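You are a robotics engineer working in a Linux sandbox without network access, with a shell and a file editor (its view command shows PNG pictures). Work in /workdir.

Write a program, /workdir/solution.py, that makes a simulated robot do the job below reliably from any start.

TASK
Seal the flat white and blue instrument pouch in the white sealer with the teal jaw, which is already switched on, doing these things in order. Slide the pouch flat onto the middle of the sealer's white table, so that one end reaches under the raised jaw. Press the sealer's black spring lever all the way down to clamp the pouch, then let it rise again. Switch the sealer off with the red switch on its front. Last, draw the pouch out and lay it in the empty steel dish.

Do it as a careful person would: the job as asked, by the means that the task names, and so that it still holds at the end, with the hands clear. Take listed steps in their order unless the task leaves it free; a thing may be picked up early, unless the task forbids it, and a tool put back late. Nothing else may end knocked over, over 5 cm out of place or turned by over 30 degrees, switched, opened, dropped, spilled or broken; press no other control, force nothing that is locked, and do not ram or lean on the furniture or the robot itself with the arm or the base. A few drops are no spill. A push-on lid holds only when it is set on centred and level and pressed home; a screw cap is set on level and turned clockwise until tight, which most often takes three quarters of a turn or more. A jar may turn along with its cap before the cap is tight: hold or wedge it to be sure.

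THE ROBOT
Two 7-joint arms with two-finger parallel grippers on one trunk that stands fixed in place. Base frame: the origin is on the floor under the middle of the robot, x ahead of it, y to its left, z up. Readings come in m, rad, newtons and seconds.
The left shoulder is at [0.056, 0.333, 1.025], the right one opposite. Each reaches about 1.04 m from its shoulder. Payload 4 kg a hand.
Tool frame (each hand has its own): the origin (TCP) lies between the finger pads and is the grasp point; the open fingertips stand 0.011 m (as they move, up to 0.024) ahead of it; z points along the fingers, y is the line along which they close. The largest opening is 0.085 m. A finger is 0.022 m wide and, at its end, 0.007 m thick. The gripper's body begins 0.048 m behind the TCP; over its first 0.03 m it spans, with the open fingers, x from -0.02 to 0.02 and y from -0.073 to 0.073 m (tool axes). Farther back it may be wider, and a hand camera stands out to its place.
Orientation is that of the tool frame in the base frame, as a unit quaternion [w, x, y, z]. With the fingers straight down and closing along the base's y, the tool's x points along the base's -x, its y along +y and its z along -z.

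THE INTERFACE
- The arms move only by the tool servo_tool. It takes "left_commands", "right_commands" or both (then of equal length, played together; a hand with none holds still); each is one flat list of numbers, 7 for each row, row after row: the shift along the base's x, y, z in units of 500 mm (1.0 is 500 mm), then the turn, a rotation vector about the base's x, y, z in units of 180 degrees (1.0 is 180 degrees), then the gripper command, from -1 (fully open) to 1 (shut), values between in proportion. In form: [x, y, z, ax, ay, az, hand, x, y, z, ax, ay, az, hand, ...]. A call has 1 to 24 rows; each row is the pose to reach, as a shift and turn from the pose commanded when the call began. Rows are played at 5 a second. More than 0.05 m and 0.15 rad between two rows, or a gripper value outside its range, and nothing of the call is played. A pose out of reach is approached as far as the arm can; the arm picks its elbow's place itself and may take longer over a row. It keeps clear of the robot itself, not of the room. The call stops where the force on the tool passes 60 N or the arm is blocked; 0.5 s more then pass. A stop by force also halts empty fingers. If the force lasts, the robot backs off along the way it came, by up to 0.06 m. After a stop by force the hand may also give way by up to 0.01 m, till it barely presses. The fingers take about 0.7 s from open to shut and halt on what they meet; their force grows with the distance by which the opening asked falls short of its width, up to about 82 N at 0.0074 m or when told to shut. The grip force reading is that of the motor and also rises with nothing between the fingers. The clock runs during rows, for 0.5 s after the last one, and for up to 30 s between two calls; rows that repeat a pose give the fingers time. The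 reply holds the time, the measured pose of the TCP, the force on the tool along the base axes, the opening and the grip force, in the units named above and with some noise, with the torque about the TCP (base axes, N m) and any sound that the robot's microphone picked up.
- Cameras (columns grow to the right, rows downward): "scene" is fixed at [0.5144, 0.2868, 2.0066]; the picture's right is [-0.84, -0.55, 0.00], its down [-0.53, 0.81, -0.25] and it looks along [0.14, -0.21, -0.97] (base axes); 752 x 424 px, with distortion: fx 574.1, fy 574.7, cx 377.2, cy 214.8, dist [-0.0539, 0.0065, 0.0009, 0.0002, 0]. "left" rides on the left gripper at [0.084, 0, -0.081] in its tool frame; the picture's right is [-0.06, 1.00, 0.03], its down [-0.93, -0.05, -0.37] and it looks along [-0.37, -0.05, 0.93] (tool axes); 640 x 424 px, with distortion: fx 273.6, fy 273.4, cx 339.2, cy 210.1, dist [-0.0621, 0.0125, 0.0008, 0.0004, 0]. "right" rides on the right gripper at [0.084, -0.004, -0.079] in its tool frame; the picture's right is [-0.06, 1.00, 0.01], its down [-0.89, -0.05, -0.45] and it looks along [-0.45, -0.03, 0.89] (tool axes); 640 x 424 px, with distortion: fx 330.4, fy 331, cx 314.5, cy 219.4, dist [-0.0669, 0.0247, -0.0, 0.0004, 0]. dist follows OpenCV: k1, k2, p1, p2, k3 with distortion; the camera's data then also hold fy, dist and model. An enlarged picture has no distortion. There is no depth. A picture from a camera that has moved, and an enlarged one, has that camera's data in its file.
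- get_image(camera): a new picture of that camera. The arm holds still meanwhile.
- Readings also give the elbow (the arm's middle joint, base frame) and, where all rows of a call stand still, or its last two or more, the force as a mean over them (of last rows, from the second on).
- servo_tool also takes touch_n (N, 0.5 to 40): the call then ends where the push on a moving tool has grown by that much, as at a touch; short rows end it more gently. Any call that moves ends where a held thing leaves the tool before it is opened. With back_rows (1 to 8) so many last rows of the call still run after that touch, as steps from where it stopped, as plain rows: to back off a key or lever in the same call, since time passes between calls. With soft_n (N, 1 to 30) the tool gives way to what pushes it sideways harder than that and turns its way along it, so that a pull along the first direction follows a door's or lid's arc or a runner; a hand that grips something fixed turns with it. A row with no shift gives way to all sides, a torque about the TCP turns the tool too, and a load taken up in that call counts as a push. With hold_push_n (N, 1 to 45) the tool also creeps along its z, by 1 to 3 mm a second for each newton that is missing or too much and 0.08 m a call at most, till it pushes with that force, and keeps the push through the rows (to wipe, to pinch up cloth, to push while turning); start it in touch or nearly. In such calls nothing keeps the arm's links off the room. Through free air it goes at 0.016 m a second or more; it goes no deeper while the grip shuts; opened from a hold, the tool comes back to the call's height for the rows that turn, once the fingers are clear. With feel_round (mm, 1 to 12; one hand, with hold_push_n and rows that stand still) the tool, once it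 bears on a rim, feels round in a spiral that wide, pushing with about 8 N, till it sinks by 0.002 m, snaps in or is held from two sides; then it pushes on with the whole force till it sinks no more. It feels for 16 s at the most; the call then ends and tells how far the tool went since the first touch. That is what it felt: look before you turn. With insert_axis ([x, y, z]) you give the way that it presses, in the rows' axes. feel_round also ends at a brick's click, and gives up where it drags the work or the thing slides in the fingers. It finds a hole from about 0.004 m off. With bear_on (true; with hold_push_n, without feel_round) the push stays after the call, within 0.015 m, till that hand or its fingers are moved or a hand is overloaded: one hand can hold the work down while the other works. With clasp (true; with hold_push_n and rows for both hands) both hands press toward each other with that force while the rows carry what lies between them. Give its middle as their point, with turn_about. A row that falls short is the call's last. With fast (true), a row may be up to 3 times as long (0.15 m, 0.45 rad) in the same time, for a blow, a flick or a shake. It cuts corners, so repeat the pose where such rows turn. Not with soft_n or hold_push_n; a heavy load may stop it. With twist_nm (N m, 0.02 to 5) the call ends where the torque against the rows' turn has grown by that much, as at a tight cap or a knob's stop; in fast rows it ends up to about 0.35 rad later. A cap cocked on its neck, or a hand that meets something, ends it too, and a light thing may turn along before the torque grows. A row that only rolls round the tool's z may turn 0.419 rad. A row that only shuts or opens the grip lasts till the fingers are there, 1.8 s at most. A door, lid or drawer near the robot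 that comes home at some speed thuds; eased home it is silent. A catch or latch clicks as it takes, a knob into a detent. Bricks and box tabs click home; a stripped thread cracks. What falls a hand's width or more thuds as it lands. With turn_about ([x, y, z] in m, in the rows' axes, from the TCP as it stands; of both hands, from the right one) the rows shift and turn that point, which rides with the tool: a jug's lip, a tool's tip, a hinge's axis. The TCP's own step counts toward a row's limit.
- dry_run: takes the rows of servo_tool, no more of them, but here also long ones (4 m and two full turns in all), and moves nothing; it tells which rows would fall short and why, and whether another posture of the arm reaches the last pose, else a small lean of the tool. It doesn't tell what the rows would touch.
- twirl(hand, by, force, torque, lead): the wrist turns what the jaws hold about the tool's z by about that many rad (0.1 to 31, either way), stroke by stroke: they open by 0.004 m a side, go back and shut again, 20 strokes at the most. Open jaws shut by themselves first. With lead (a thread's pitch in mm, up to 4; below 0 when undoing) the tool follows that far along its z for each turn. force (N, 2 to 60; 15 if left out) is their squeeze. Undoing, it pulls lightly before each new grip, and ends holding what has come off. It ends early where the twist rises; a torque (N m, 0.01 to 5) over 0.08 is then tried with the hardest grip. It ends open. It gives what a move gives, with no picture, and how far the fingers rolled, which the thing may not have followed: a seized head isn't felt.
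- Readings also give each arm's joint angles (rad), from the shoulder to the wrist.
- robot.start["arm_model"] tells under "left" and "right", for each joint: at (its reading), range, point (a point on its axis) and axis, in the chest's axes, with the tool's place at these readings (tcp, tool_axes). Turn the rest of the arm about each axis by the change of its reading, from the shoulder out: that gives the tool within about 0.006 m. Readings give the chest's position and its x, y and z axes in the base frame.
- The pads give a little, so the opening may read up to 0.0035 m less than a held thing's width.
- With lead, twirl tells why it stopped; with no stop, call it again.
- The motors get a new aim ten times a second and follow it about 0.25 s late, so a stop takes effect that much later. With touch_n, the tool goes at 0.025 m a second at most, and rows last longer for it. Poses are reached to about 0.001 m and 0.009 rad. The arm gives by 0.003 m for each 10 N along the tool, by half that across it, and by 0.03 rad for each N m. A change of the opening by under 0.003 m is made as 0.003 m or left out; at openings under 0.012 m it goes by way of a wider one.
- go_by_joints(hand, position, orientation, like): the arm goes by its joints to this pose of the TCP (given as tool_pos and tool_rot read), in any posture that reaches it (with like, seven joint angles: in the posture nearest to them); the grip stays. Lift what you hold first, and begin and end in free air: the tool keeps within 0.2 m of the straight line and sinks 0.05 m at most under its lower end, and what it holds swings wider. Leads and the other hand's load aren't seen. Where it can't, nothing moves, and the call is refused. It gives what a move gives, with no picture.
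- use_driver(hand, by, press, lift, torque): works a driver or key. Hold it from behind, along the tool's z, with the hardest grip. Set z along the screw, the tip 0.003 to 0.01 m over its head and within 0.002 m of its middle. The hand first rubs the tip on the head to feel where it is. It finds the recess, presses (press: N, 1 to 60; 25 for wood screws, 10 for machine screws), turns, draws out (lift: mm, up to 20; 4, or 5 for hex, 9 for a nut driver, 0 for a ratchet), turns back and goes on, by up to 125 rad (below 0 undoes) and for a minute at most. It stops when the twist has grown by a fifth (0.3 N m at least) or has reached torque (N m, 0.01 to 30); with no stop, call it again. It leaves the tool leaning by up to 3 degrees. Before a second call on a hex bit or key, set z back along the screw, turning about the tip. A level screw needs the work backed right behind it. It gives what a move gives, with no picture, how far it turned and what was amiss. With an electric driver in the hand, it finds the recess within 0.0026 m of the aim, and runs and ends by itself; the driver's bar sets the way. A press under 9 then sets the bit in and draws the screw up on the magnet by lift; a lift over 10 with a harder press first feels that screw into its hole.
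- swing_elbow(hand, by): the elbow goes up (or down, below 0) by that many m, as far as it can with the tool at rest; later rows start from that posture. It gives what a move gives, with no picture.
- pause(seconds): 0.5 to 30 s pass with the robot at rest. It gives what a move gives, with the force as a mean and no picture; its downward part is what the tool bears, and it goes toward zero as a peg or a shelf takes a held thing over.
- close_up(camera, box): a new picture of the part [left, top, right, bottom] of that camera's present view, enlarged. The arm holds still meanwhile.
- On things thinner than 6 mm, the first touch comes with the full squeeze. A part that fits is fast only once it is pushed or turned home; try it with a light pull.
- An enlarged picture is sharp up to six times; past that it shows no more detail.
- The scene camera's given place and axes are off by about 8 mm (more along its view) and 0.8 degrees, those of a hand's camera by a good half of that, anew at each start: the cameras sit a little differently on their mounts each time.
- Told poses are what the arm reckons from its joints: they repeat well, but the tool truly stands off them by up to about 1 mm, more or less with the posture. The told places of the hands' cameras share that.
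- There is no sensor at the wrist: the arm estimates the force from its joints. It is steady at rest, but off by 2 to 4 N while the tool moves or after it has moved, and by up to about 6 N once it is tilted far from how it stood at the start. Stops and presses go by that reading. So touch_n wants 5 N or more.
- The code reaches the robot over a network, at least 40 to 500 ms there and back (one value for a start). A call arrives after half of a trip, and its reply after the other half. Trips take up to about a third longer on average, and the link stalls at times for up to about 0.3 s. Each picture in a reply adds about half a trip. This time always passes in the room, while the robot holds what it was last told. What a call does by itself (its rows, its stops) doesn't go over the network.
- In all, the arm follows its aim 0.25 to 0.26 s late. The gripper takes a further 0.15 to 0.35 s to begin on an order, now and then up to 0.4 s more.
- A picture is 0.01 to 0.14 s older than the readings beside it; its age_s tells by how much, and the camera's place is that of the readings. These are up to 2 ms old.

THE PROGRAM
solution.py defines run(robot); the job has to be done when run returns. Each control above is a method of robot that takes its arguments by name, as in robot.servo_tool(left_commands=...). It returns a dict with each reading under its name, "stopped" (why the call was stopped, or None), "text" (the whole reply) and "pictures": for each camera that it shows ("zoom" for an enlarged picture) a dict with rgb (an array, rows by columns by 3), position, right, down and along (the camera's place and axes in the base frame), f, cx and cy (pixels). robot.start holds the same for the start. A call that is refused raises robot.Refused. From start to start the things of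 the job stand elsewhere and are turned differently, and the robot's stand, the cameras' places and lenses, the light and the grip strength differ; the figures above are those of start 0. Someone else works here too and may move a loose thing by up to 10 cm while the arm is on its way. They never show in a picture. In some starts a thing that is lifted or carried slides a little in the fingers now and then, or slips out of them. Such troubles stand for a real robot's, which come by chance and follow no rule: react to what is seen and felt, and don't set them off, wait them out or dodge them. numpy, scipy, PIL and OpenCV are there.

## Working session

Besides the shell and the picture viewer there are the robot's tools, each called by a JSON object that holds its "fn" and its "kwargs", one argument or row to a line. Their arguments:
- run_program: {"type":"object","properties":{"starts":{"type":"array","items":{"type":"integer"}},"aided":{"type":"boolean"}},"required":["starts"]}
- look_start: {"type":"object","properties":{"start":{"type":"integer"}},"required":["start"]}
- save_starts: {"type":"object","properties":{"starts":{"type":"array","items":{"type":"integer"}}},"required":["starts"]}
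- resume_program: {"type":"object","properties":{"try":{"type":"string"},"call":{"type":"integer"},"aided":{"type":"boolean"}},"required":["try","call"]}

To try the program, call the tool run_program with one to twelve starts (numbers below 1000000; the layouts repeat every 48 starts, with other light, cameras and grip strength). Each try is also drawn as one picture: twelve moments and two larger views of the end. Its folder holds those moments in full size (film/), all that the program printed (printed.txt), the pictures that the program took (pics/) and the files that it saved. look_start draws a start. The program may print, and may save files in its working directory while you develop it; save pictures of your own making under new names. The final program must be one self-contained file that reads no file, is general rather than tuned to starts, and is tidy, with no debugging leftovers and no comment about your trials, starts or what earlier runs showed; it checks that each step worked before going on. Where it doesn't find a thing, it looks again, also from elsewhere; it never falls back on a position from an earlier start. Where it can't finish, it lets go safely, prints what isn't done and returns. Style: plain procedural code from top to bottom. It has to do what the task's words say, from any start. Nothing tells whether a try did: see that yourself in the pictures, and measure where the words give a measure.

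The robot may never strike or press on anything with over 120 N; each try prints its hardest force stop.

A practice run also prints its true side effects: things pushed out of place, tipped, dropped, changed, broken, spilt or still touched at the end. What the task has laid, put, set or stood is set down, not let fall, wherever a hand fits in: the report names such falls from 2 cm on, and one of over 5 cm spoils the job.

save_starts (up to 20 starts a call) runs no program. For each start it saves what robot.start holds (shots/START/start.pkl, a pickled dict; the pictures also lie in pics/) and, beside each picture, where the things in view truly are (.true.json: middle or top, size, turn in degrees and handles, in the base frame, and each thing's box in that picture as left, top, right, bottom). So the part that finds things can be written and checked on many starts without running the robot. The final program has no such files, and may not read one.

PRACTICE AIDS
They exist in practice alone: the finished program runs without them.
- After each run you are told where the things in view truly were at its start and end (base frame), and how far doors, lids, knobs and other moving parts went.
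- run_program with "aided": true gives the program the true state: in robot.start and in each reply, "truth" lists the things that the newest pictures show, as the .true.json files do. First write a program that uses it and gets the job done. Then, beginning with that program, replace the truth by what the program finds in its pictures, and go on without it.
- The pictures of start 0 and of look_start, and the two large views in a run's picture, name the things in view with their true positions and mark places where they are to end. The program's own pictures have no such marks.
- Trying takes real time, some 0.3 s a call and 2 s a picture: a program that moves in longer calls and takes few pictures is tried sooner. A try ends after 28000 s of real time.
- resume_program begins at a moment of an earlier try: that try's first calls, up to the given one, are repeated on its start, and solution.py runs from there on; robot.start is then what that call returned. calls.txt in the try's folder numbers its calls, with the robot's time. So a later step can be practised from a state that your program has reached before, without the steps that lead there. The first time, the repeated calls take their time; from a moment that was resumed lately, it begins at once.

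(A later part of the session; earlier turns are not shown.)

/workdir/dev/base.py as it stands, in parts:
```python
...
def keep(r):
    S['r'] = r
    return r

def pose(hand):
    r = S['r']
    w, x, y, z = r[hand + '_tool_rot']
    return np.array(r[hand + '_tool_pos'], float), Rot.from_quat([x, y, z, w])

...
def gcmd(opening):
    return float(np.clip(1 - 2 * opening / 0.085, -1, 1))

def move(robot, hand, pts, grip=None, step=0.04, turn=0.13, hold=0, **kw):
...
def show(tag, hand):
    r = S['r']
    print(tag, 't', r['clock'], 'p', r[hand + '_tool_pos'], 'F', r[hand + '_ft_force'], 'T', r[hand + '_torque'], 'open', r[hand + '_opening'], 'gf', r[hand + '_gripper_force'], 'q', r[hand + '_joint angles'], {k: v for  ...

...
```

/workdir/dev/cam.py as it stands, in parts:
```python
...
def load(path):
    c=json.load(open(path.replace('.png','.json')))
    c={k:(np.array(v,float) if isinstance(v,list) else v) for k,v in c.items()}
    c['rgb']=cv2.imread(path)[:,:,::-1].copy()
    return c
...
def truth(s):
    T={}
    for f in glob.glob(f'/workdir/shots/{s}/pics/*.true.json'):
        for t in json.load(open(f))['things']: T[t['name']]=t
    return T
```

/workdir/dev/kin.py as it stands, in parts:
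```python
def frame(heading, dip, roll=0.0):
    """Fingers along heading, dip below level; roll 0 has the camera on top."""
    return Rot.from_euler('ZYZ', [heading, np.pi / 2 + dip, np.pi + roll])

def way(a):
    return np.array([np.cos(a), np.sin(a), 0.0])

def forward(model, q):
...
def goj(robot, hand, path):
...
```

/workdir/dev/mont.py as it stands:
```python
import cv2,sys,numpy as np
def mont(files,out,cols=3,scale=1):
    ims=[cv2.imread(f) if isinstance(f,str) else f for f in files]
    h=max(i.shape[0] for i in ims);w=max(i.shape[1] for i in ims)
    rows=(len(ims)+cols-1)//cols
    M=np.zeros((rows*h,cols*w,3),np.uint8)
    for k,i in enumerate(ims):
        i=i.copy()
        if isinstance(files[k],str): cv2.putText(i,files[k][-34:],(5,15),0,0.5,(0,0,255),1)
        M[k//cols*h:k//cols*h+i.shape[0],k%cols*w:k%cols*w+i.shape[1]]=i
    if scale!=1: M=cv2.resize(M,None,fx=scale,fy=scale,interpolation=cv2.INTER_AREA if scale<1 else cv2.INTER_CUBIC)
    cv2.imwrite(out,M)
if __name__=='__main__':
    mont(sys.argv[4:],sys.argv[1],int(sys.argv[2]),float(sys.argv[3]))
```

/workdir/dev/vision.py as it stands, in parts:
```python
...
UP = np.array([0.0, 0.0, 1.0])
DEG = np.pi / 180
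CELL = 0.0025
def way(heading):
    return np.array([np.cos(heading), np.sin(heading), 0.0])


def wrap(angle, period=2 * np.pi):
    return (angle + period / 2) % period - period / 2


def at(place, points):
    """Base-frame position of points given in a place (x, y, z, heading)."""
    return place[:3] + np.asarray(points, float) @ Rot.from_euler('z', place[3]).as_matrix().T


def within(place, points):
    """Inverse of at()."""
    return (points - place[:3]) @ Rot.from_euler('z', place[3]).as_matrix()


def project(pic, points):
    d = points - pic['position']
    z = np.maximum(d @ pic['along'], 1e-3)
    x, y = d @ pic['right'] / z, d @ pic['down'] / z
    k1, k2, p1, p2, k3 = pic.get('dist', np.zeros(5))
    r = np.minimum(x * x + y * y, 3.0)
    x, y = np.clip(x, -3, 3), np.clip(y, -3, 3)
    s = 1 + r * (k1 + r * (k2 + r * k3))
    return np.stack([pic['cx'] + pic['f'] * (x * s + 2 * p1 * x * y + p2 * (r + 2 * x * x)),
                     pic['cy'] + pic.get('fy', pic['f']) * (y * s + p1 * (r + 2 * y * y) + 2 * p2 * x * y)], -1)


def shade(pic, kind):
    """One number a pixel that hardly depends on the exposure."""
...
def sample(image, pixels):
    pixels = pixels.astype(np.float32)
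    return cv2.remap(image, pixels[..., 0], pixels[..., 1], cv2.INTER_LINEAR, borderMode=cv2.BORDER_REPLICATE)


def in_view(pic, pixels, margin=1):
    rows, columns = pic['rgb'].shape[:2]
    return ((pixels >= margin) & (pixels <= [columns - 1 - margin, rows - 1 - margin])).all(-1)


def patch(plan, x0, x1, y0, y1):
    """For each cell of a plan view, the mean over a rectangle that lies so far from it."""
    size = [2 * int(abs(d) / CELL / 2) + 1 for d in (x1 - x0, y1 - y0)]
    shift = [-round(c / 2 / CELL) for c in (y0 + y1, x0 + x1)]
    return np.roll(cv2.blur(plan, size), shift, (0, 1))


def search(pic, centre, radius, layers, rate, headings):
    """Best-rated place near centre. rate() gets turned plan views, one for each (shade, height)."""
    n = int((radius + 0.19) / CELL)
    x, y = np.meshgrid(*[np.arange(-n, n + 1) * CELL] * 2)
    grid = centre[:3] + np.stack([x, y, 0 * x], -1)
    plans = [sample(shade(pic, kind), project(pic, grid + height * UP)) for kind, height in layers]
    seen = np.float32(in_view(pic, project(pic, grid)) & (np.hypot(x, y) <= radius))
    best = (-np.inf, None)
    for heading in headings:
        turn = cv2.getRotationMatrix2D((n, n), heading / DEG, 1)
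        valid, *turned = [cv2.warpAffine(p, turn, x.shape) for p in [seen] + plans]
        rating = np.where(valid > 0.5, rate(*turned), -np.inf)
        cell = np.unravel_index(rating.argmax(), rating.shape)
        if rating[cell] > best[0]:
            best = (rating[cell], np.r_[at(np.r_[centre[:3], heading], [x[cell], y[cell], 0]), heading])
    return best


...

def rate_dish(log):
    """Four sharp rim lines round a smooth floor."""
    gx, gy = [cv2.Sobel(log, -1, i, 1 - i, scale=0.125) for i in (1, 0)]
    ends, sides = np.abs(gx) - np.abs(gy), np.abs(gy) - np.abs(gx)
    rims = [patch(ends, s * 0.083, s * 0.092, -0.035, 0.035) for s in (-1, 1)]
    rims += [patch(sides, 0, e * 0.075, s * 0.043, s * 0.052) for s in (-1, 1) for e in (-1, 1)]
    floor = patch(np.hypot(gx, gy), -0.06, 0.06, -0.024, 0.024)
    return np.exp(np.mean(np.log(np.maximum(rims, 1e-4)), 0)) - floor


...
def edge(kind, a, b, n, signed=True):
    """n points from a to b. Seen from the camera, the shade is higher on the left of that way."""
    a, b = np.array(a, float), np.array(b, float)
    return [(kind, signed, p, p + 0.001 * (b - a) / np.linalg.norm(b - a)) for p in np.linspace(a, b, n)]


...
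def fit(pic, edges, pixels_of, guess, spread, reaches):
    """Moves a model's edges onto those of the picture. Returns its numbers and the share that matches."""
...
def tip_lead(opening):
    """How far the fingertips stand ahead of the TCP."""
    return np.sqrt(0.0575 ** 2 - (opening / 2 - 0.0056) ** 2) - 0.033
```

```bash
cd /workdir/dev; python3 - <<'E'
s=open('vision.py').read()
a=s.index('def search(');b=s.index('def rate_dish')
s=s[:a]+'''def search(pic, zone, extent, layers, rate, headings):
    """Best-rated place in a level zone. rate() gets turned plan views, one for each (shade, height)."""
    n = int((np.hypot(*extent) + 0.19) / CELL)
    x, y = np.meshgrid(*[np.arange(-n, n + 1) * CELL] * 2)
    grid = at(zone, np.stack([x, y, 0 * x], -1))
    plans = [sample(shade(pic, kind), project(pic, grid + height * UP)) for kind, height in layers]
    seen = np.float32(in_view(pic, project(pic, grid)) & (abs(x) <= extent[0]) & (abs(y) <= extent[1]))
    best = (-np.inf, zone)
    for heading in headings:
        turn = cv2.getRotationMatrix2D((n, n), heading / DEG, 1)
        valid, *turned = [cv2.warpAffine(p, turn, x.shape) for p in [seen] + plans]
        rating = np.where(valid > 0.5, rate(*turned), -np.inf)
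        cell = np.unravel_index(rating.argmax(), rating.shape)
        if rating[cell] > best[0]:
            best = (rating[cell], shifted(shifted(zone, turn=heading), x[cell], y[cell]))
    return best


def rate_pouch(blue, log):
    """A long pale blue blister between white margins, and a deep blue stripe ahead of it."""
    margins = [(x, x + 0.04, s * 0.025, s * 0.035) for x in (-0.055, -0.02, 0.02) for s in (-1, 1)]
    white = np.max([patch(blue, *m) for m in margins + [(-0.082, -0.072, -0.03, 0.03)]], 0)
    blister = np.min([patch(blue, x, x + 0.036, -0.015, 0.015) for x in (-0.054, -0.018, 0.018)], 0)
    stripe = np.min([patch(blue, 0.068, 0.075, s * 0.01, s * 0.034) for s in (-1, 1)], 0)
    even = np.exp(-np.ptp([patch(log, *m) for m in margins], axis=0))
    return even * np.sqrt(np.maximum(blister - white, 0) * np.maximum(stripe - white, 0))


'''+s[b:]
s=s.replace('''def project(''','''def shifted(place, ahead=0.0, left=0.0, up=0.0, turn=0.0):
    return np.r_[at(place, [ahead, left, up]), place[3] + turn]


def project(''',1)
s+='''

def corrected(pic, error):
    """The picture with its camera shifted and turned by six numbers, in the camera's own axes."""
    axes = np.array([pic['right'], pic['down'], pic['along']])
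    right, down, along = Rot.from_rotvec(error[3:] @ axes).apply(axes)
    return dict(pic, position=pic['position'] + error[:3] @ axes, right=right, down=down, along=along)


def mount_error(pic, position, rotation, opening):
    """How a hand's camera truly sits, from the outline of its own fingertips."""
    y, z = opening / 2, tip_lead(opening)
    runs = [((-0.011, y, z - 0.03), (-0.011, y, z - 0.004), 12), ((-0.008, y, z), (0.008, y, z), 10),
            ((0.0102, y + 0.001, z - 0.0008), (0.0102, y + 0.0065, z - 0.0008), 5),
            ((0.011, y + 0.0075, z - 0.003), (0.011, y + 0.0075, z - 0.007), 3)]
    edges = []
    for a, b, n in runs:
        edges += edge('light', a, b, n) + edge('light', np.multiply(b, (1, -1, 1)), np.multiply(a, (1, -1, 1)), n)

    def pixels_of(error, points):
        return project(corrected(pic, error), position + rotation.apply(points))

    points, ahead = [position + rotation.apply([e[i] for e in edges]) for i in (2, 3)]
    along = project(pic, ahead) - project(pic, points)
    normal = 3 * along[:, ::-1] * [1, -1] / np.linalg.norm(along, axis=1, keepdims=True)
    shifts = np.mgrid[-14:15, -14:15, -18:19:2].reshape(3, -1).T / 1000
    pixels = project(pic, points - (shifts @ [pic['right'], pic['down'], pic['along']])[:, None])
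    log = shade(pic, 'log')
    contrast = np.minimum(sample(log, pixels + normal) - sample(log, pixels - normal), 1.2).mean(1)
    guess = np.r_[shifts[contrast.argmax()], 0, 0, 0]
    return fit(pic, edges, pixels_of, guess, [0.01] * 3 + [0.004] * 3, (5, 3, 2))


def front_edge(pic, sealer, level):
    """The counter's front edge before the sealer, as a place that heads into the counter."""
    log = shade(pic, 'log')
    x, y = np.meshgrid(np.arange(-0.52, -0.22, 0.001), np.arange(-0.5, 0.35, 0.005))
    best = (0.0, None)
    for heading in np.arange(-25, 25.1, 0.25) * DEG:
        place = np.r_[sealer[:2], level, heading]
        pixels = project(pic, at(place, np.stack([x, y, 0 * x], -1)))
        plan = cv2.blur(sample(log, pixels), (3, 3))
        steps = [np.abs(np.roll(plan, -k, 1) - np.roll(plan, k, 1)) for k in (3, 8)]
        rating = (np.minimum(np.minimum(*steps), 0.4) + 0.1 * steps[0]) * in_view(pic, pixels, 6)
        rating = rating.mean(0)[8:-8]
        if rating.max() > best[0]:
            best = (rating.max(), shifted(place, x[0, 8 + rating.argmax()]))
    return best
'''
open('vision.py','w').write(s)
E
cat > t1.py <<'E'
from vision import *
import cam,pickle,time,sys
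from mont import mont
ims=[];ER=[]
for s in range(36):
    st=pickle.load(open(f'/workdir/shots/{s}/start.pkl','rb')); T=cam.truth(s); pic=st['pictures']['scene']
    t=time.time()
    ss,S=search(pic,np.array([.85,.15,.91,0]),(.25,.4),[('log',0),('teal',0.04),('log',0.12)],rate_sealer,np.arange(-45,46,2)*DEG)
    se,E=front_edge(pic,S,0.86)
    zone=shifted(E,0.16,-0.15)
    sp,P=search(pic,zone,(.18,.6),[('blue',0),('log',0)],rate_pouch,np.arange(0,360,6)*DEG)
    sd,D=search(pic,zone,(.18,.6),[('log',0.014)],rate_dish,np.arange(0,180,4)*DEG)
    e=lambda X,p,y,per:f"{np.hypot(X[0]-p[0],X[1]-p[1])*1000:4.0f}{wrap(X[3]/DEG-y,per):3.0f}"
    p,d,b=T['instrument pouch'],T['instrument dish'],T['sealer table']
    q=[]
    for h in ('left','right'):
        er,k=mount_error(st['pictures'][h],np.array(st[h+'_tool_pos']),Rot.from_quat(np.roll(st[h+'_tool_rot'],-1)),st[h+'_opening']); q.append(round(k,2)); ER.append(np.r_[er[:3]*1000,er[3:]/DEG,k])
    print(f"{s:2d} P {sp:.2f}{e(P,p['centre'],p['yaw']+90,360)} D {sd:.3f}{e(D,d['centre'],d['yaw'],180)} E {se:.2f} {within(E,S[:3])[0]:.3f} {E[3]/DEG:.0f} {(S[3]-E[3])/DEG:.0f} {q[0]} {q[1]}")
    im=pic['rgb'][:,:,::-1].copy()
    for u in project(pic,at(E,[[0,y,0] for y in np.arange(-.5,.4,.05)])): cv2.circle(im,tuple(u.round().astype(int).tolist()),4,(0,0,255),-1)
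    ims.append(im)
mont(ims,'/workdir/view/a.png',6,0.4)
ER=np.array(ER); ER=ER[ER[:,-1]>0.9]; print(len(ER),ER.mean(0).round(2),ER.std(0).round(2))
E
python3 t1.py
```

```text
 0 P 0.34  14  1 D 0.098  13  1 E 0.29 0.377 5 -4 1.0 1.0
 1 P 0.30   5  3 D 0.158   8  3 E 0.37 0.348 -1 0 0.8 0.97
 2 P 0.36  11 -1 D 0.171   8 -2 E 0.42 0.347 -3 2 0.98 1.0
 3 P 0.20   1  2 D 0.019   2  3 E 0.22 0.368 3 0 0.97 0.98
 4 P 0.24  15 -5 D 0.084  17 -3 E 0.42 0.362 -3 -0 0.92 1.0
 5 P 0.32  15  3 D 0.133  15  1 E 0.40 0.361 7 8 0.95 0.98
 6 P 0.29  11  0 D 0.174  17 -1 E 0.43 0.374 5 -0 0.9 1.0
 7 P 0.25  28  1 D 0.180  28  1 E 0.29 0.370 0 1 0.97 1.0
 8 P 0.20  16  1 D 0.054  16  2 E 0.27 0.371 -6 1 0.82 1.0
 9 P 0.28  19 -2 D 0.171  18  2 E 0.42 0.371 2 -1 0.98 0.93
10 P 0.19  16  3 D 0.155  20 -1 E 0.42 0.372 2 1 0.9 0.97
11 P 0.35   3  0 D 0.089   1  1 E 0.35 0.372 2 1 0.93 0.8
12 P 0.25  12  3 D 0.089  11  1 E 0.33 0.374 -7 -0 0.83 1.0
13 P 0.32  17  1 D 0.143  21 -2 E 0.45 0.369 2 1 0.98 0.85
14 P 0.22  28  1 D 0.168  22 -2 E 0.35 0.368 6 -1 1.0 0.75
15 P 0.36  17 -0 D 0.200  14  2 E 0.46 0.365 2 -1 0.9 0.98
16 P 0.36  10  0 D 0.145   3  2 E 0.45 0.367 2 1 1.0 0.98
17 P 0.23  17 -1 D 0.131  10  1 E 0.37 0.361 -4 -1 0.93 0.93
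18 P 0.20   3  2 D 0.072  11  3 E 0.38 0.366 -5 0 1.0 0.98
19 P 0.21  26  1 D 0.096  20  2 E 0.34 0.369 6 -0 1.0 0.97
20 P 0.33  28 -2 D 0.160  26 -0 E 0.39 0.376 4 0 1.0 1.0
21 P 0.18   5  2 D 0.079  14 -1 E 0.29 0.371 -5 0 0.8 0.98
22 P 0.24  17 -1 D 0.092  18  0 E 0.37 0.315 -3 -14 1.0 0.97
23 P 0.27   3 -0 D 0.097   2  2 E 0.39 0.373 -2 1 0.83 1.0
24 P 0.26  12  1 D 0.067  20  3 E 0.32 0.364 -5 2 1.0 1.0
25 P 0.31  20 -0 D 0.150  17 -0 E 0.42 0.353 -7 -8 1.0 0.95
26 P 0.24  16 -2 D 0.164  17  2 E 0.44 0.359 -1 6 0.83 0.85
27 P 0.32  14  2 D 0.164  15 -2 E 0.36 0.369 -6 -1 1.0 0.92
28 P 0.21  11  2 D 0.124  13 -2 E 0.40 0.361 -2 3 1.0 1.0
29 P 0.37  14  0 D 0.156  11  0 E 0.27 0.365 4 1 0.85 0.82
30 P 0.24  11 -0 D 0.105   5  2 E 0.32 0.360 2 -1 1.0 0.95
31 P 0.27   5  2 D 0.076   6  1 E 0.45 0.351 -0 -11 0.95 0.97
32 P 0.27  20  2 D 0.089  28 -1 E 0.39 0.371 3 -0 1.0 0.82
33 P 0.33   6  1 D 0.118  10  2 E 0.29 0.367 4 1 1.0 0.87
34 P 0.26   8 -2 D 0.106   4 -0 E 0.38 0.384 -4 -1 1.0 1.0
35 P 0.33   8 -4 D 0.179   3 -2 E 0.45 0.382 2 -3 0.83 0.98
54 [ 0.97 -0.34  0.01  0.05  0.   -0.01  0.98] [2.99 2.47 4.05 0.01 0.03 0.14 0.02]
```

View /workdir/view/a.png

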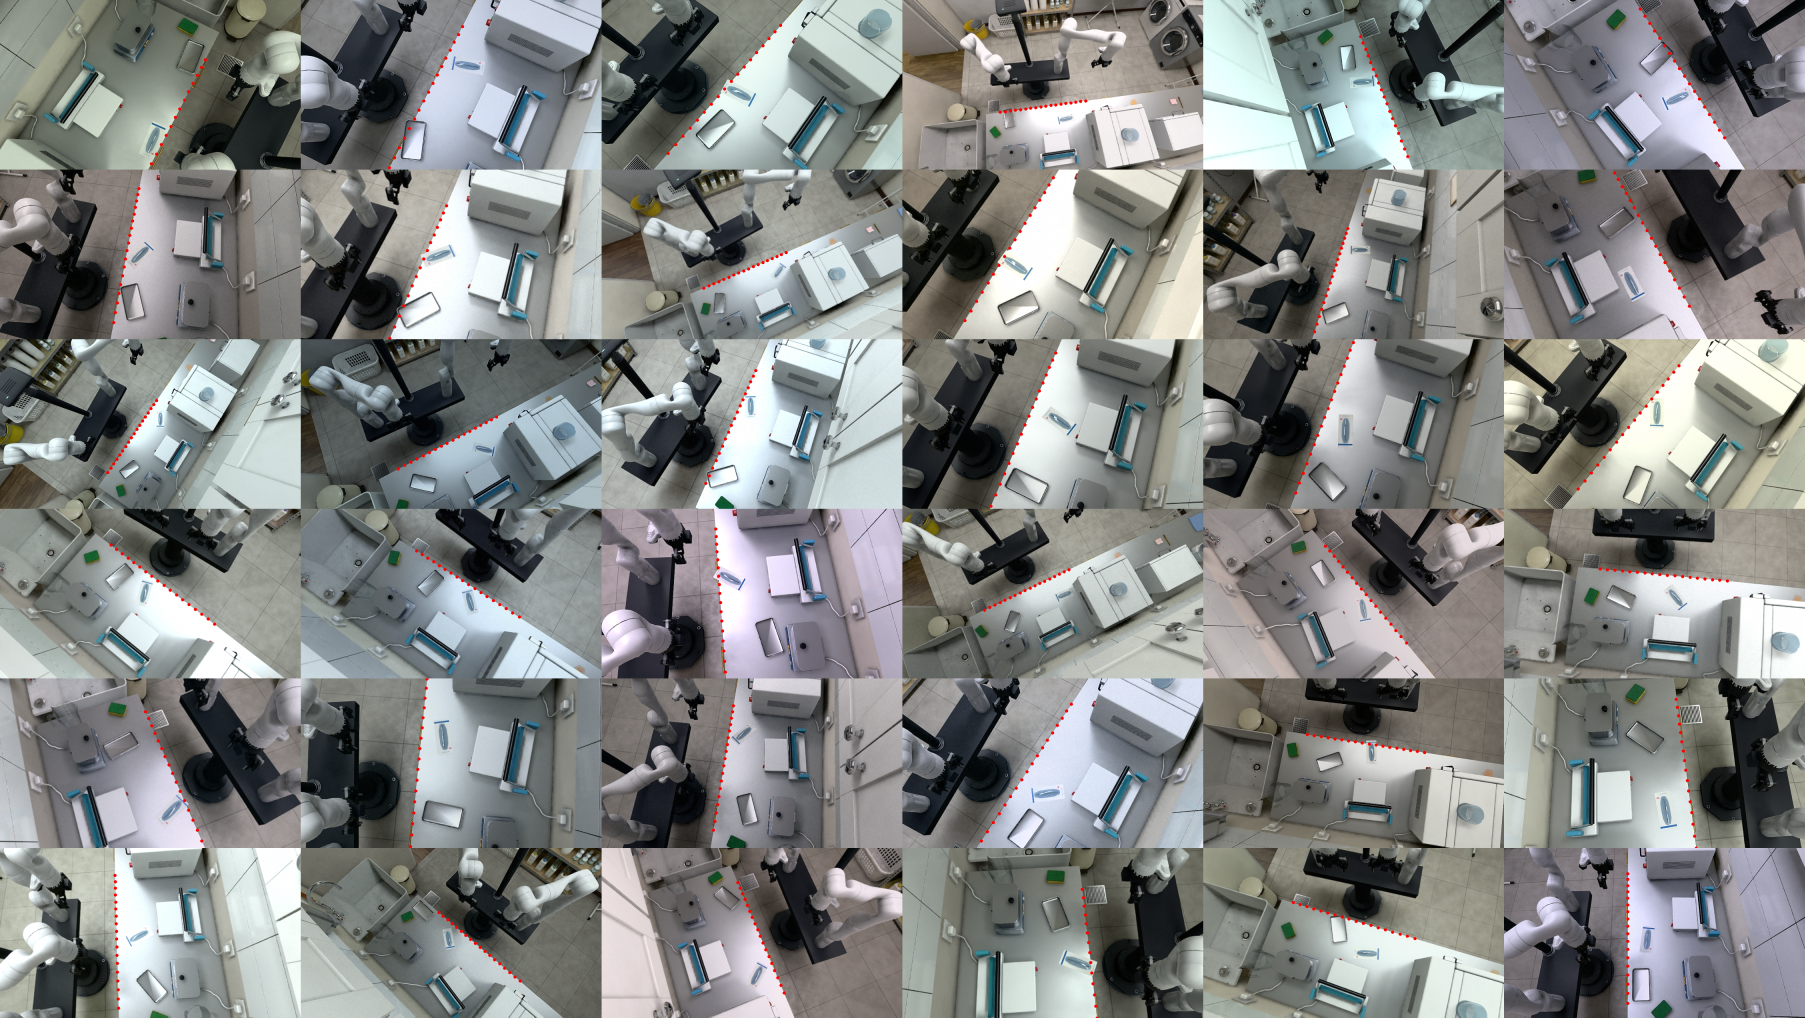

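```bash
cd /workdir; python3 - <<'E'
k=open('dev/kin.py').read()
k=k.replace('''def way(a):
    return np.array([np.cos(a), np.sin(a), 0.0])
''','').replace('print(','log(')
b=open('dev/base.py').read().replace('print(','log(').replace("{k: v for k, v in r.items() if 'sound' in k or 'hear' in k}","{k: v for k, v in r.items() if k not in S['keys'] and 'allow' not in k and 'mean' not in k}")
open('dev/aid0.py','w').write(open('dev/vision.py').read()+b+k)
E
cat > dev/aid1.py <<'E'

import pickle
def log(*a):
    with open('log.txt', 'a') as f: print(*a, file=f)

def snap(robot, cam, tag):
    r = robot.get_image(camera=cam)
    T = truth(r)
    S['n'] = S.get('n', 0) + 1
    pickle.dump(dict(pic=r['pictures'][cam], cam=cam, truth=dict(T), now={k: v for k, v in S['r'].items() if k not in ('pictures', 'truth')}), open('s%02d_%s.pkl' % (S['n'], tag), 'wb'))
    p = T['instrument pouch']
    log(tag, 'POUCH', p['centre'], p['yaw'], p['tilt'], p['foot_top_z'], 'lever', T['sealer lever']['now'], 'sw', T.get('pouch sealer power switch', {}).get('now'), 'dish', T['instrument dish']['centre'], T['instrument dish']['yaw'])
    return np.array(p['centre'][:2] + [p['centre'][2] - 0.0046, np.radians(p['yaw'] + 90)])

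def facing(P, heading):
    return np.r_[P[:3], heading + wrap(P[3] - heading, np.pi)]

def holding(point, local, R):
    return point - R.apply(local), R

def press_pose(P, dip, w, lift=0.0, ahead=0.0):
    return holding(at(P, [ahead, 0, lift]), [-0.011 if dip < 80 * DEG else 0, 0, tip_lead(w)], frame(P[3], dip))

def prop_pose(P, slope, dip, w, side, depth=0.017, lift=0.0):
    near = at(P, [0.085 - 0.17 * np.cos(slope), 0, 0.17 * np.sin(slope) + lift])
    R = frame(P[3], dip, side * np.pi / 2)
    return near + frame(P[3], dip).apply([w / 2, 0, depth - tip_lead(w)]), R

PARK = {'left': (np.array([0.36, 0.42, 1.15]), frame(0, 80 * DEG)), 'right': (np.array([0.40, -0.30, 1.15]), frame(0, 80 * DEG))}

def drag(robot, h, P, goals, dip, ahead, tag, F=4):
    w = 0.042
    move(robot, h, [press_pose(P, dip, w, 0.05, ahead)], grip=gcmd(w))
    P = facing(snap(robot, h, tag + '_above'), P[3])
    move(robot, h, [press_pose(P, dip, w, 0.05, ahead), press_pose(P, dip, w, 0.012, ahead)])
    move(robot, h, [press_pose(P, dip, w, -0.01, ahead)], step=0.003, touch_n=6); show('touch', h)
    for G in goals:
        P = facing(snap(robot, h, tag + '_on'), P[3])
        p, R = pose(h)
        log('goal', G.round(3))
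        move(robot, h, [(p, R)] * 2 + [(at(np.r_[G[:2], P[2], G[3]], within(P, p)), Rot.from_euler('z', G[3] - P[3]) * R)], step=0.012, turn=0.09, hold_push_n=F, insert_axis=[0, 0, -1]); show('drag', h)
        P = G
    p, R = pose(h)
    move(robot, h, [(p + 0.01 * UP, R), (p + 0.01 * UP - R.apply([0, 0, 0.06]), R)])
    return facing(snap(robot, h, tag + '_after'), P[3])

def pick_path(P, side):
    d = 20 * DEG
    return [prop_pose(shifted(P, -0.05), 0, d, 0.03, side, lift=0.10), prop_pose(shifted(P, -0.04), 0, d, 0.03, side, lift=-0.006), prop_pose(P, 0, d, 0.03, side, lift=-0.006)] + [prop_pose(P, a * DEG, d, 0.03, side) for a in (0, 4, 8, 12, 14.9)]

def pick(robot, h, P, side, rest):
    path = pick_path(P, side)
    move(robot, h, [pose(h)], grip=gcmd(0.03))
    goj(robot, h, path + rest)
    move(robot, h, path[1:2], step=0.025); show('pre', h)
    snap(robot, h, 'prepick')
    move(robot, h, path[2:], step=0.01, touch_n=8); show('under', h)
    snap(robot, h, 'propped')
    move(robot, h, [pose(h)], grip=1, hold=2); show('shut', h)
    snap(robot, h, 'held')

def run(robot):
    keep(robot.start); S['keys'] = set(robot.start)
    T = truth(robot.start)
    SL = np.array(T['sealer table']['top'] + [np.radians(T['sealer table']['yaw'] + 90)])
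    z0 = SL[2] - 0.05
    pic = robot.start['pictures']['scene']
    _, E = front_edge(pic, SL, z0)
    _, Ps = search(pic, shifted(E, 0.16, -0.15), (.18, .6), [('blue', 0), ('log', 0)], rate_pouch, np.arange(0, 360, 6) * DEG)
    E[:2] += np.array(T['instrument pouch']['centre'][:2]) - Ps[:2]
    h = 'left'
    view = (at(SL, [-0.19, 0, 0.09]), frame(SL[3], 40 * DEG))
    goj(robot, h, [(np.array([0.5, 0.22, 1.1]), frame(0, 60 * DEG)), view])
    move(robot, h, [view]); show('view', h)
    P = facing(snap(robot, h, 'sealer'), -45 * DEG)
    goj(robot, 'right', [PARK['right']])
    D = np.array(T['instrument dish']['centre'][:2] + [z0 + 0.002, np.radians(T['instrument dish']['yaw'])])
    y = max(0.08, D[1] + 0.22)
    St = shifted(E, 0.035, y - E[1])
    move(robot, h, [press_pose(P, 90 * DEG, 0.04, 0.10)])
    P = drag(robot, h, P, [shifted(St, 0.06), St, St], 90 * DEG, 0, 'counter')
    snap(robot, 'scene', 'atedge')
    move(robot, h, [(pose(h)[0] + 0.1 * UP, pose(h)[1]), PARK[h]])
    h = 'right'; side = 1; d = 20 * DEG
    G = shifted(SL, -0.06)
    carry = [prop_pose(P, d, d, 0, side, lift=0.01), prop_pose(np.r_[P[:2], G[2], P[3]], d, d, 0, side, lift=0.012), prop_pose(G, d, d, 0, side, lift=0.012), prop_pose(G, d, d, 0, side, lift=0.001)]
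    pick(robot, h, P, side, carry + pick_path(G, side)[::-1])
    move(robot, h, carry, step=0.025); show('carried', h)
    snap(robot, 'scene', 'ontable')
    move(robot, h, [pose(h)], grip=gcmd(0.03), hold=1)
    move(robot, h, pick_path(G, side)[:0:-1], step=0.01); show('released', h)
    snap(robot, h, 'released')
    move(robot, h, pick_path(G, side)[:1] + [pick_path(shifted(G, -0.1, -0.2), side)[0]])
    goj(robot, h, [PARK[h]])
    h = 'left'
    move(robot, h, [(np.array([0.48, 0.22, 1.1]), frame(0, 60 * DEG)), view]); show('view', h)
    P = facing(snap(robot, h, 'table'), SL[3])
    P = drag(robot, h, P, [SL, SL], 50 * DEG, -0.025, 'in')
    def lever(a):
        bar = np.array([0.14, 0, 0.03]) + Rot.from_euler('y', -a * DEG).apply([-0.105, 0, 0.09])
        return holding(at(SL, bar), [-0.022, 0, 0.005], frame(SL[3], 30 * DEG))
    p, R = lever(-8)
    move(robot, h, [(p - 0.10 * way(SL[3]), R), (p, R)], grip=1); show('hover', h)
    snap(robot, h, 'lever')
    for a in (0, 5, 15, 24):
        move(robot, h, [lever(a - 2), lever(a)], step=0.008); show('lever %d %s' % (a, lever(a)[0].round(4)), h)
    snap(robot, h, 'lever')
    move(robot, h, [lever(28), lever(34)], step=0.002, touch_n=10); show('lever end %s' % lever(28)[0].round(4), h)
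    keep(robot.pause(seconds=2)); show('hold', h)
    snap(robot, h, 'lever')
    move(robot, h, [lever(a) for a in range(24, -9, -4)] + [(p - 0.10 * way(SL[3]), R), view], step=0.03)
    snap(robot, h, 'risen')
    def sw(u, z):
        return holding(at(SL, [u, -0.075, z]), [0.011, 0, 0.024], frame(SL[3], 55 * DEG))
    swview = (at(SL, [-0.165, -0.075, 0.01]), frame(SL[3], 30 * DEG))
    move(robot, h, [swview]); show('swview', h)
    snap(robot, h, 'switch_on')
    move(robot, h, [sw(-0.125, -0.029)], step=0.02); show('sw', h)
    for F in (8, 16, 28, 40):
        move(robot, h, [sw(-0.116, -0.029), sw(-0.111, -0.031), sw(-0.095, -0.033)], step=0.002, touch_n=F); show('push %d' % F, h)
        move(robot, h, [sw(-0.125, -0.029)], step=0.02)
        snap(robot, h, 'switch_near')
        if S['T']['pouch sealer power switch']['now'] < -8: break
    move(robot, h, [swview])
    snap(robot, h, 'switch_off')
    move(robot, h, [view])
    P = facing(snap(robot, h, 'table'), SL[3])
    P = drag(robot, h, P, [G, G], 50 * DEG, -0.025, 'out')
    move(robot, h, [view, (np.array([0.48, 0.22, 1.1]), frame(0, 60 * DEG)), PARK[h]])
    h = 'right'
    dview = (D[:3] + [-0.06, 0, 0.10], frame(0, 65 * DEG))
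    move(robot, h, [dview], grip=-1); show('dview', h)
    snap(robot, h, 'dish')
    D = np.array(T['instrument dish']['centre'][:2] + [z0 + 0.002, np.radians(T['instrument dish']['yaw'])])
    D = facing(D, 10 * DEG)
    e = 30 * DEG
    carry = [prop_pose(P, d, d, 0, side, lift=0.008), prop_pose(shifted(P, -0.15), d, d, 0, side, lift=0.008), prop_pose(D, e, e, 0, side, lift=0.05), prop_pose(D, e, e, 0, side, lift=0.025)]
    w = 0.045
    down = [prop_pose(D, a * DEG, b * DEG, w, side) for a, b in ((22, 30), (19, 35), (16, 40), (13, 45), (11, 48))]
    down += [prop_pose(D, 10 * DEG, 48 * DEG, w, side, depth=0.009), prop_pose(D, 8 * DEG, 48 * DEG, w, side, depth=0.0), prop_pose(shifted(D, -0.012), 8 * DEG, 48 * DEG, w, side, depth=0.0)]
    pick(robot, h, P, side, carry + down)
    move(robot, h, carry, step=0.025); show('carried', h)
    snap(robot, 'scene', 'overdish')
    snap(robot, h, 'overdish')
    move(robot, h, [prop_pose(D, e, e, 0, side, lift=0.002)], step=0.008); show('low', h)
    move(robot, h, [pose(h)], grip=gcmd(w), hold=1)
    snap(robot, h, 'opened')
    move(robot, h, down[:5], step=0.008, turn=0.06); show('down', h)
    snap(robot, h, 'down')
    move(robot, h, down[5:], step=0.003, turn=0.06); show('down', h)
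    snap(robot, h, 'down')
    move(robot, h, [(pose(h)[0] + 0.12 * UP, pose(h)[1])])
    goj(robot, h, [(dview[0] + 0.06 * UP, dview[1]), dview])
    move(robot, h, [dview], grip=-1)
    snap(robot, h, 'final')
E
cat dev/aid0.py dev/aid1.py > solution.py
```

```text
(no output)
```

{"fn": "run_program", "kwargs": {
  "starts": [3],
  "aided": true
}}

```text
start 3: the program ran to its end; ended at 217 s after 105 calls; force stops 0; side effects: none; picture: runs/007_start3/film.png
truly, at the start (base frame, m): instrument pouch middle [0.634, 0.341, 0.87], turned -173.0 degrees; sealer table top [0.861, 0.229, 0.916], turned -87.0 degrees; sealer lever middle [0.922, 0.231, 0.991], turned to -0.0 degrees (shut 0.0, open 28.0); instrument dish middle [0.582, -0.206, 0.874], turned 8.0 degrees; autoclave power switch middle [0.604, 0.613, 1.035], turned to -12.0 degrees (shut -12.0, open 12.0); autoclave start button middle [0.607, 0.563, 1.036], slid to -0.0 (shut 0.0, open 0.003); autoclave vent valve middle [0.599, 0.587, 0.951], turned to 0.0 degrees (shut 0.0, open 90.0); autoclave door middle [0.611, 0.788, 1.007], turned to 0.0 degrees (shut 0.0, open 105.0)
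truly, at the end (base frame, m): instrument pouch middle [0.582, -0.212, 0.874], turned -82.0 degrees; sealer table top [0.861, 0.229, 0.916], turned -87.0 degrees; sealer lever middle [0.922, 0.231, 0.991], turned to -0.0 degrees (shut 0.0, open 28.0); pouch sealer power switch middle [0.756, 0.149, 0.893], turned to -12.0 degrees (shut -12.0, open 12.0); instrument dish middle [0.582, -0.206, 0.874], turned 8.0 degrees; sponge middle [0.699, -0.329, 0.882]; glove drawer middle [0.736, -0.167, 0.723], slid to 0.0 (shut 0.0, open 0.45); ultrasonic bath lid middle [0.891, -0.14, 1.001], turned to -0.0 degrees (shut 0.0, open 100.0); ultrasonic bath middle [0.894, -0.14, 0.931], turned -87.0 degrees; measuring jug middle [0.952, -0.338, 0.938], turned 3.0 degrees
truly, parts that move: sealer lever turns from 0 (shut) to 28 (open) degrees: -0 at the start, -0 to 20 on the way, -0 at the end; autoclave power switch turns from -12 (shut) to 12 (open) degrees: -12 at the start, -12 to -12 on the way, -12 at the end; autoclave start button slides from 0 (shut) to 3 (open) mm: -0 at the start, -0 to -0 on the way, -0 at the end; autoclave vent valve turns from 0 (shut) to 90 (open) degrees: 0 at the start, 0 to 0 on the way, 0 at the end; autoclave door turns from 0 (shut) to 105 (open) degrees: 0 at the start, 0 to 0 on the way, 0 at the end; cleaning drawer slides from 0 (shut) to 450 (open) mm: 0 at the start, 0 to 0 on the way, 0 at the end; ultrasonic bath lid turns from 0 (shut) to 100 (open) degrees: -0 at the start, -0 to -0 on the way, -0 at the end; pouch sealer power switch turns from -12 (shut) to 12 (open) degrees: 12 at the start, -12 to 12 on the way, -12 at the end
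```

```bash
cd /workdir; cat $(ls -d runs/* | tail -1)/log.txt | sed -E 's/ T \[[^]]*\]//; s/ dish \[.*//' | cut -c1-230
```

```text
options 117
goj 0.6 [ 0.59 -0.    0.23  1.82  0.24  0.84 -0.48] [ 0.78  0.43  0.64  1.93  0.67  0.03 -1.02]
goj t 7.5 p [0.5003, 0.22, 1.0998] F [0.5, 0.1, -1.1] open 0.0851 gf 0.1 q [0.3, 0.005, -0.061, 1.813, 0.237, 0.843, -0.478] {} 
view t 9.8 p [0.671, 0.219, 1.0059] F [2.5, 0.6, -0.5] open 0.0851 gf 0.1 q [0.766, 0.428, 0.609, 1.927, 1.077, 0.042, -1.421] {} 
sealer POUCH [0.634, 0.341, 0.87] -173.0 0 [0.866, 0.875] lever -0.0 sw 12.0
options 91
goj 0.6 [ 0.2  -0.07  0.1   1.6   0.03  1.43 -0.11] [ 0.2  -0.07  0.1   1.6   0.03  1.43 -0.11]
goj t 18.8 p [0.3998, -0.2998, 1.1501] F [-0.1, 1.5, 1.0] open 0.0851 gf 0.1 q [0.332, -0.068, 0.213, 1.606, 0.033, 1.433, -0.12] {} 
counter_above POUCH [0.634, 0.341, 0.87] -173.0 0 [0.866, 0.875] lever -0.0 sw 12.0
touch t 28.2 p [0.6349, 0.3411, 0.8891] F [0.0, 0.8, 1.1] open 0.042 gf 0.0 q [-0.461, 0.984, -1.018, 1.215, 0.812, 1.354, 0.946] {'stopped in row 7 (left hand)': "the force on the tool changed by as much as was asked; the command
counter_on POUCH [0.634, 0.341, 0.87] -173.0 0 [0.866, 0.875] lever -0.0 sw 12.0
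goal [0.596 0.085 0.866 0.052]
drag t 35.3 p [0.596, 0.0872, 0.8889] F [-0.8, 2.0, 3.2] open 0.0425 gf 0.1 q [0.145, 0.869, -0.607, 1.173, 0.487, 1.232, -0.789] {} 
counter_on POUCH [0.596, 0.087, 0.87] -88.0 0 [0.866, 0.875] lever -0.0 sw 12.0
goal [0.536 0.082 0.866 0.052]
drag t 38.2 p [0.5368, 0.0816, 0.8889] F [-0.1, 0.3, 3.9] open 0.0425 gf 0.3 q [0.148, 0.759, -0.607, 1.401, 0.461, 1.114, -0.901] {} 
counter_on POUCH [0.537, 0.081, 0.87] -87.0 0 [0.866, 0.875] lever -0.0 sw 12.0
goal [0.536 0.082 0.866 0.052]
drag t 40.2 p [0.5352, 0.082, 0.8888] F [0.6, 0.8, 4.6] open 0.0425 gf 0.7 q [0.148, 0.757, -0.607, 1.407, 0.459, 1.112, -0.901] {} 
counter_after POUCH [0.534, 0.082, 0.87] -87.0 0 [0.866, 0.875] lever -0.0 sw 12.0
atedge POUCH [0.534, 0.082, 0.87] -87.0 0 [0.866, 0.875] lever -0.0 sw 12.0
options 83
goj 0.49 [ 1.28  0.64 -0.23  2.03 -1.54 -1.31 -1.05] [ 0.97  0.94 -0.14  1.09 -1.57 -0.97 -0.32]
goj t 57.7 p [0.3975, 0.075, 0.9819] F [1.4, -0.1, -0.1] open 0.0299 gf 0.0 q [1.293, 0.639, -0.215, 2.028, -1.545, -1.3, -1.054] {} 
pre t 59.5 p [0.4083, 0.0752, 0.8756] F [0.3, -1.3, 0.1] open 0.0299 gf 0.0 q [1.311, 0.911, -0.157, 2.026, -1.419, -1.314, -1.326] {} 
prepick POUCH [0.534, 0.082, 0.87] -87.0 0 [0.866, 0.875] lever -0.0 sw 12.0
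under t 64.6 p [0.4536, 0.0773, 0.9256] F [-0.1, -1.3, -1.9] open 0.0299 gf 0.2 q [1.206, 0.784, -0.148, 2.005, -1.372, -1.232, -1.178] {} 
propped POUCH [0.538, 0.082, 0.892] -86.0 15 [0.865, 0.918] lever -0.0 sw 12.0
shut t 67.1 p [0.4536, 0.0775, 0.9256] F [0.3, -0.2, -1.7] open 0.0011 gf 14.8 q [1.204, 0.782, -0.15, 2.004, -1.374, -1.227, -1.173] {} 
held POUCH [0.542, 0.083, 0.899] -86.0 19 [0.866, 0.931] lever -0.0 sw 12.0
carried t 72.1 p [0.7197, 0.2222, 0.9777] F [0.1, -0.2, 0.2] open 0.0011 gf 13.8 q [0.92, 1.082, -0.119, 0.962, -1.538, -0.895, -0.33] {} 
ontable POUCH [0.808, 0.227, 0.949] -86.0 20 [0.916, 0.983] lever -0.0 sw 12.0
released t 78.0 p [0.6752, 0.2194, 0.9276] F [1.7, -1.4, -0.1] open 0.0299 gf 0.0 q [0.983, 1.089, -0.086, 1.126, -1.45, -0.934, -0.552] {} 
released POUCH [0.802, 0.227, 0.92] -86.0 0 [0.916, 0.925] lever -0.0 sw 12.0
options 91
goj 0.6 [ 0.72 -0.09  0.55  1.62  0.08  1.43 -0.17] [ 0.72 -0.09  0.55  1.62  0.08  1.43 -0.17]
goj t 89.8 p [0.3998, -0.2992, 1.1503] F [-0.2, 0.6, -0.7] open 0.0299 gf 0.0 q [0.705, -0.096, 0.543, 1.62, 0.072, 1.428, -0.161] {} 
view t 94.3 p [0.6708, 0.2202, 1.0066] F [1.4, -0.7, -1.1] open 0.042 gf 0.1 q [0.127, 0.405, -0.253, 1.904, 1.599, 0.384, -1.803] {} 
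table POUCH [0.802, 0.227, 0.92] -86.0 0 [0.916, 0.925] lever -0.0 sw 12.0
in_above POUCH [0.802, 0.227, 0.92] -86.0 0 [0.916, 0.925] lever -0.0 sw 12.0
touch t 101.5 p [0.7704, 0.2253, 0.9409] F [0.9, 0.2, -0.6] open 0.042 gf 0.3 q [-0.105, 0.763, -0.585, 1.463, 1.203, 0.6, -1.18] {'stopped in row 8 (left hand)': "the force on the tool changed by as much as was asked; the command
in_on POUCH [0.802, 0.226, 0.92] -86.0 0 [0.916, 0.925] lever -0.0 sw 12.0
goal [0.861 0.229 0.916 0.052]
drag t 104.3 p [0.8294, 0.2301, 0.9407] F [0.4, 0.1, 3.1] open 0.0425 gf 0.2 q [-0.105, 0.89, -0.625, 1.216, 1.119, 0.677, -0.972] {} 
in_on POUCH [0.861, 0.231, 0.92] -86.0 0 [0.916, 0.925] lever -0.0 sw 12.0
goal [0.861 0.229 0.916 0.052]
drag t 106.3 p [0.8304, 0.2288, 0.9407] F [2.3, 1.0, 5.1] open 0.0425 gf 0.3 q [-0.112, 0.89, -0.632, 1.222, 1.121, 0.663, -0.953] {} 
in_after POUCH [0.861, 0.228, 0.92] -87.0 0 [0.916, 0.925] lever -0.0 sw 12.0
hover t 110.7 p [0.9166, 0.232, 1.0719] F [2.7, 0.4, -1.1] open 0.0 gf 16.9 q [0.033, 0.82, -0.339, 1.07, 1.166, 0.435, -1.07] {} 
lever POUCH [0.861, 0.228, 0.92] -87.0 0 [0.916, 0.925] lever -0.0 sw 12.0
lever 0 [0.9026 0.2312 1.0576] t 113.4 p [0.9031, 0.231, 1.0572] F [3.4, -0.7, -0.7] open 0.0 gf 17.7 q [0.073, 0.791, -0.248, 1.164, 1.241, 0.372, -1.208] {} 
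lever 5 [0.8952 0.2308 1.0481] t 114.7 p [0.8978, 0.2318, 1.0535] F [7.1, -0.8, 3.3] open 0.0 gf 11.4 q [0.096, 0.773, -0.194, 1.208, 1.286, 0.326, -1.299] {} 
lever 15 [0.8829 0.2301 1.0273] t 116.6 p [0.8835, 0.231, 1.0352] F [8.8, 0.2, 9.0] open 0.0 gf 10.5 q [0.15, 0.754, -0.091, 1.297, 1.44, 0.265, -1.51] {} 
lever 24 [0.8751 0.2297 1.0071] t 118.4 p [0.8741, 0.2306, 1.0169] F [2.4, 2.2, 18.2] open 0.0 gf 11.0 q [0.208, 0.754, 0.007, 1.358, 1.616, 0.222, -1.754] {} 
lever POUCH [0.861, 0.228, 0.92] -87.0 0 [0.916, 0.925] lever 20.0 sw 12.0
lever end [0.8727 0.2296 0.9977] t 123.6 p [0.8786, 0.2297, 1.0152] F [13.5, -1.0, 13.6] open 0.0 gf 11.7 q [0.171, 0.77, -0.061, 1.377, 1.911, 0.271, -2.014] {'heard': 'thud', 'stopped in row 18 (left hand)': "the force on the to
hold t 126.4 p [0.8785, 0.2297, 1.0151] F [12.8, -0.8, 12.8] open 0.0 gf 11.0 q [0.171, 0.77, -0.059, 1.375, 1.908, 0.271, -2.011] {} 
lever POUCH [0.861, 0.228, 0.92] -87.0 0 [0.916, 0.925] lever 19.6 sw 12.0
risen POUCH [0.861, 0.228, 0.92] -87.0 0 [0.916, 0.925] lever -0.0 sw 12.0
swview t 134.8 p [0.6999, 0.1456, 0.9259] F [1.8, 0.8, -1.8] open 0.0 gf 17.3 q [0.251, 0.716, -0.346, 1.923, 2.218, 0.794, -2.487] {} 
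switch_on POUCH [0.861, 0.228, 0.92] -87.0 0 [0.916, 0.925] lever -0.0 sw 12.0
sw t 137.5 p [0.7172, 0.1465, 0.8998] F [1.2, -0.1, -0.1] open 0.0 gf 16.9 q [0.079, 0.766, -0.517, 1.524, 1.162, 0.639, -1.3] {} 
push 8 t 140.7 p [0.7317, 0.147, 0.8977] F [0.9, -0.2, -1.8] open 0.0 gf 10.7 q [0.073, 0.796, -0.522, 1.468, 1.14, 0.654, -1.248] {'heard': 'click', 'stopped in row 12 (left hand)': "the force on the tool changed by as much as wa
switch_near POUCH [0.861, 0.228, 0.92] -87.0 0 [0.916, 0.925] lever -0.0 sw -12.0
switch_off POUCH [0.861, 0.228, 0.92] -87.0 0 [0.916, 0.925] lever -0.0 sw -12.0
table POUCH [0.861, 0.228, 0.92] -87.0 0 [0.916, 0.925] lever -0.0 sw -12.0
out_above POUCH [0.861, 0.228, 0.92] -87.0 0 [0.916, 0.925] lever -0.0 sw -12.0
touch t 155.0 p [0.8303, 0.2271, 0.9409] F [1.5, 0.1, -0.3] open 0.0425 gf 0.0 q [-0.112, 0.892, -0.641, 1.229, 1.154, 0.668, -0.99] {'stopped in row 8 (left hand)': "the force on the tool changed by as much as was asked; the comm
out_on POUCH [0.861, 0.228, 0.92] -87.0 0 [0.916, 0.925] lever -0.0 sw -12.0
goal [0.801 0.226 0.916 0.052]
drag t 157.7 p [0.7711, 0.2255, 0.9408] F [2.0, 0.4, 2.5] open 0.0425 gf 0.1 q [-0.106, 0.757, -0.572, 1.475, 1.213, 0.574, -1.176] {} 
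out_on POUCH [0.803, 0.226, 0.92] -87.0 0 [0.916, 0.925] lever -0.0 sw -12.0
goal [0.801 0.226 0.916 0.052]
drag t 159.7 p [0.7691, 0.2252, 0.9406] F [2.8, 0.3, 4.0] open 0.0429 gf 0.0 q [-0.105, 0.754, -0.571, 1.482, 1.215, 0.572, -1.183] {} 
out_after POUCH [0.8, 0.226, 0.92] -87.0 0 [0.916, 0.925] lever -0.0 sw -12.0
dview t 168.9 p [0.5219, -0.2058, 0.9677] F [0.0, -0.1, 1.3] open 0.0847 gf 0.0 q [0.724, 0.251, 0.454, 1.965, 0.037, 0.541, -0.335] {} 
dish POUCH [0.8, 0.226, 0.92] -87.0 0 [0.916, 0.925] lever -0.0 sw -12.0
options 0
pre t 177.0 p [0.674, 0.2191, 0.9253] F [1.3, -0.1, 0.4] open 0.0299 gf 0.0 q [1.522, 1.625, 1.742, 1.155, -1.112, 0.581, -2.185] {} 
prepick POUCH [0.8, 0.226, 0.92] -87.0 0 [0.916, 0.925] lever -0.0 sw -12.0
under t 182.1 p [0.72, 0.2217, 0.9768] F [0.1, -0.1, -1.0] open 0.0299 gf 0.4 q [1.401, 1.532, 1.754, 0.997, -1.059, 0.627, -2.183] {} 
propped POUCH [0.804, 0.226, 0.942] -88.0 15 [0.916, 0.969] lever -0.0 sw -12.0
shut t 184.7 p [0.7198, 0.2218, 0.9763] F [0.8, -0.6, 0.1] open 0.0011 gf 13.8 q [1.398, 1.538, 1.765, 0.984, -1.051, 0.642, -2.206] {} 
held POUCH [0.808, 0.226, 0.949] -88.0 20 [0.916, 0.982] lever -0.0 sw -12.0
REACH row 5 (row 5: joint 4, 6 at its end (1 is at the shoulder); short by 0.008 m and 0.0 rad)
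carried t 193.6 p [0.5162, -0.2075, 1.007] F [0.2, 2.1, -0.4] open 0.0011 gf 14.5 q [1.044, 1.611, 2.552, 2.536, -1.925, 2.058, -0.365] {'right hand out of reach, approached as far as the arm can': 'row 5 (row 5: joint 4, 6 at its
overdish POUCH [0.597, -0.196, 0.965] -83.0 30 [0.918, 1.011] lever -0.0 sw -12.0
overdish POUCH [0.597, -0.196, 0.965] -83.0 30 [0.918, 1.011] lever -0.0 sw -12.0
REACH row 2 (row 2: joint 4, 6 at its end (1 is at the shoulder); short by 0.009 m and 0.0 rad)
low t 195.9 p [0.5177, -0.2077, 1.0011] F [-0.6, 0.0, -0.6] open 0.0011 gf 14.0 q [1.049, 1.625, 2.539, 2.531, -1.93, 2.046, -0.382] {'right hand out of reach, approached as far as the arm can': 'row 2 (row 2: joint 4, 6 at its en
opened POUCH [0.582, -0.212, 0.874] -82.0 0 [0.87, 0.879] lever -0.0 sw -12.0
REACH row 2 (row 2: joint 4, 6 at its end (1 is at the shoulder); short by 0.008 m and 0.0 rad)
down t 199.7 p [0.5195, -0.2077, 0.996] F [-0.4, -0.2, 1.1] open 0.0449 gf 0.0 q [1.047, 1.634, 2.522, 2.529, -1.944, 2.042, -0.387] {'right hand out of reach, approached as far as the arm can': 'row 2 (row 2: joint 4, 6 at its en
down POUCH [0.582, -0.212, 0.874] -82.0 0 [0.87, 0.879] lever -0.0 sw -12.0
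down t 208.5 p [0.4891, -0.2195, 0.9229] F [1.6, 0.6, -0.4] open 0.0449 gf 0.1 q [1.21, 1.403, 2.171, 2.473, -1.728, 1.696, -0.178] {} 
down POUCH [0.582, -0.212, 0.874] -82.0 0 [0.87, 0.879] lever -0.0 sw -12.0
options 118
goj 0.54 [ 1.3   0.27  1.19  1.87 -0.26  0.75 -0.03] [ 1.16  0.35  1.05  1.99 -0.4   0.57  0.09]
goj t 215.5 p [0.5223, -0.2061, 1.0278] F [-0.1, 0.6, 0.2] open 0.0449 gf 0.0 q [1.272, 0.262, 1.148, 1.864, -0.237, 0.747, -0.049] {} 
final POUCH [0.582, -0.212, 0.874] -82.0 0 [0.87, 0.879] lever -0.0 sw -12.0
```

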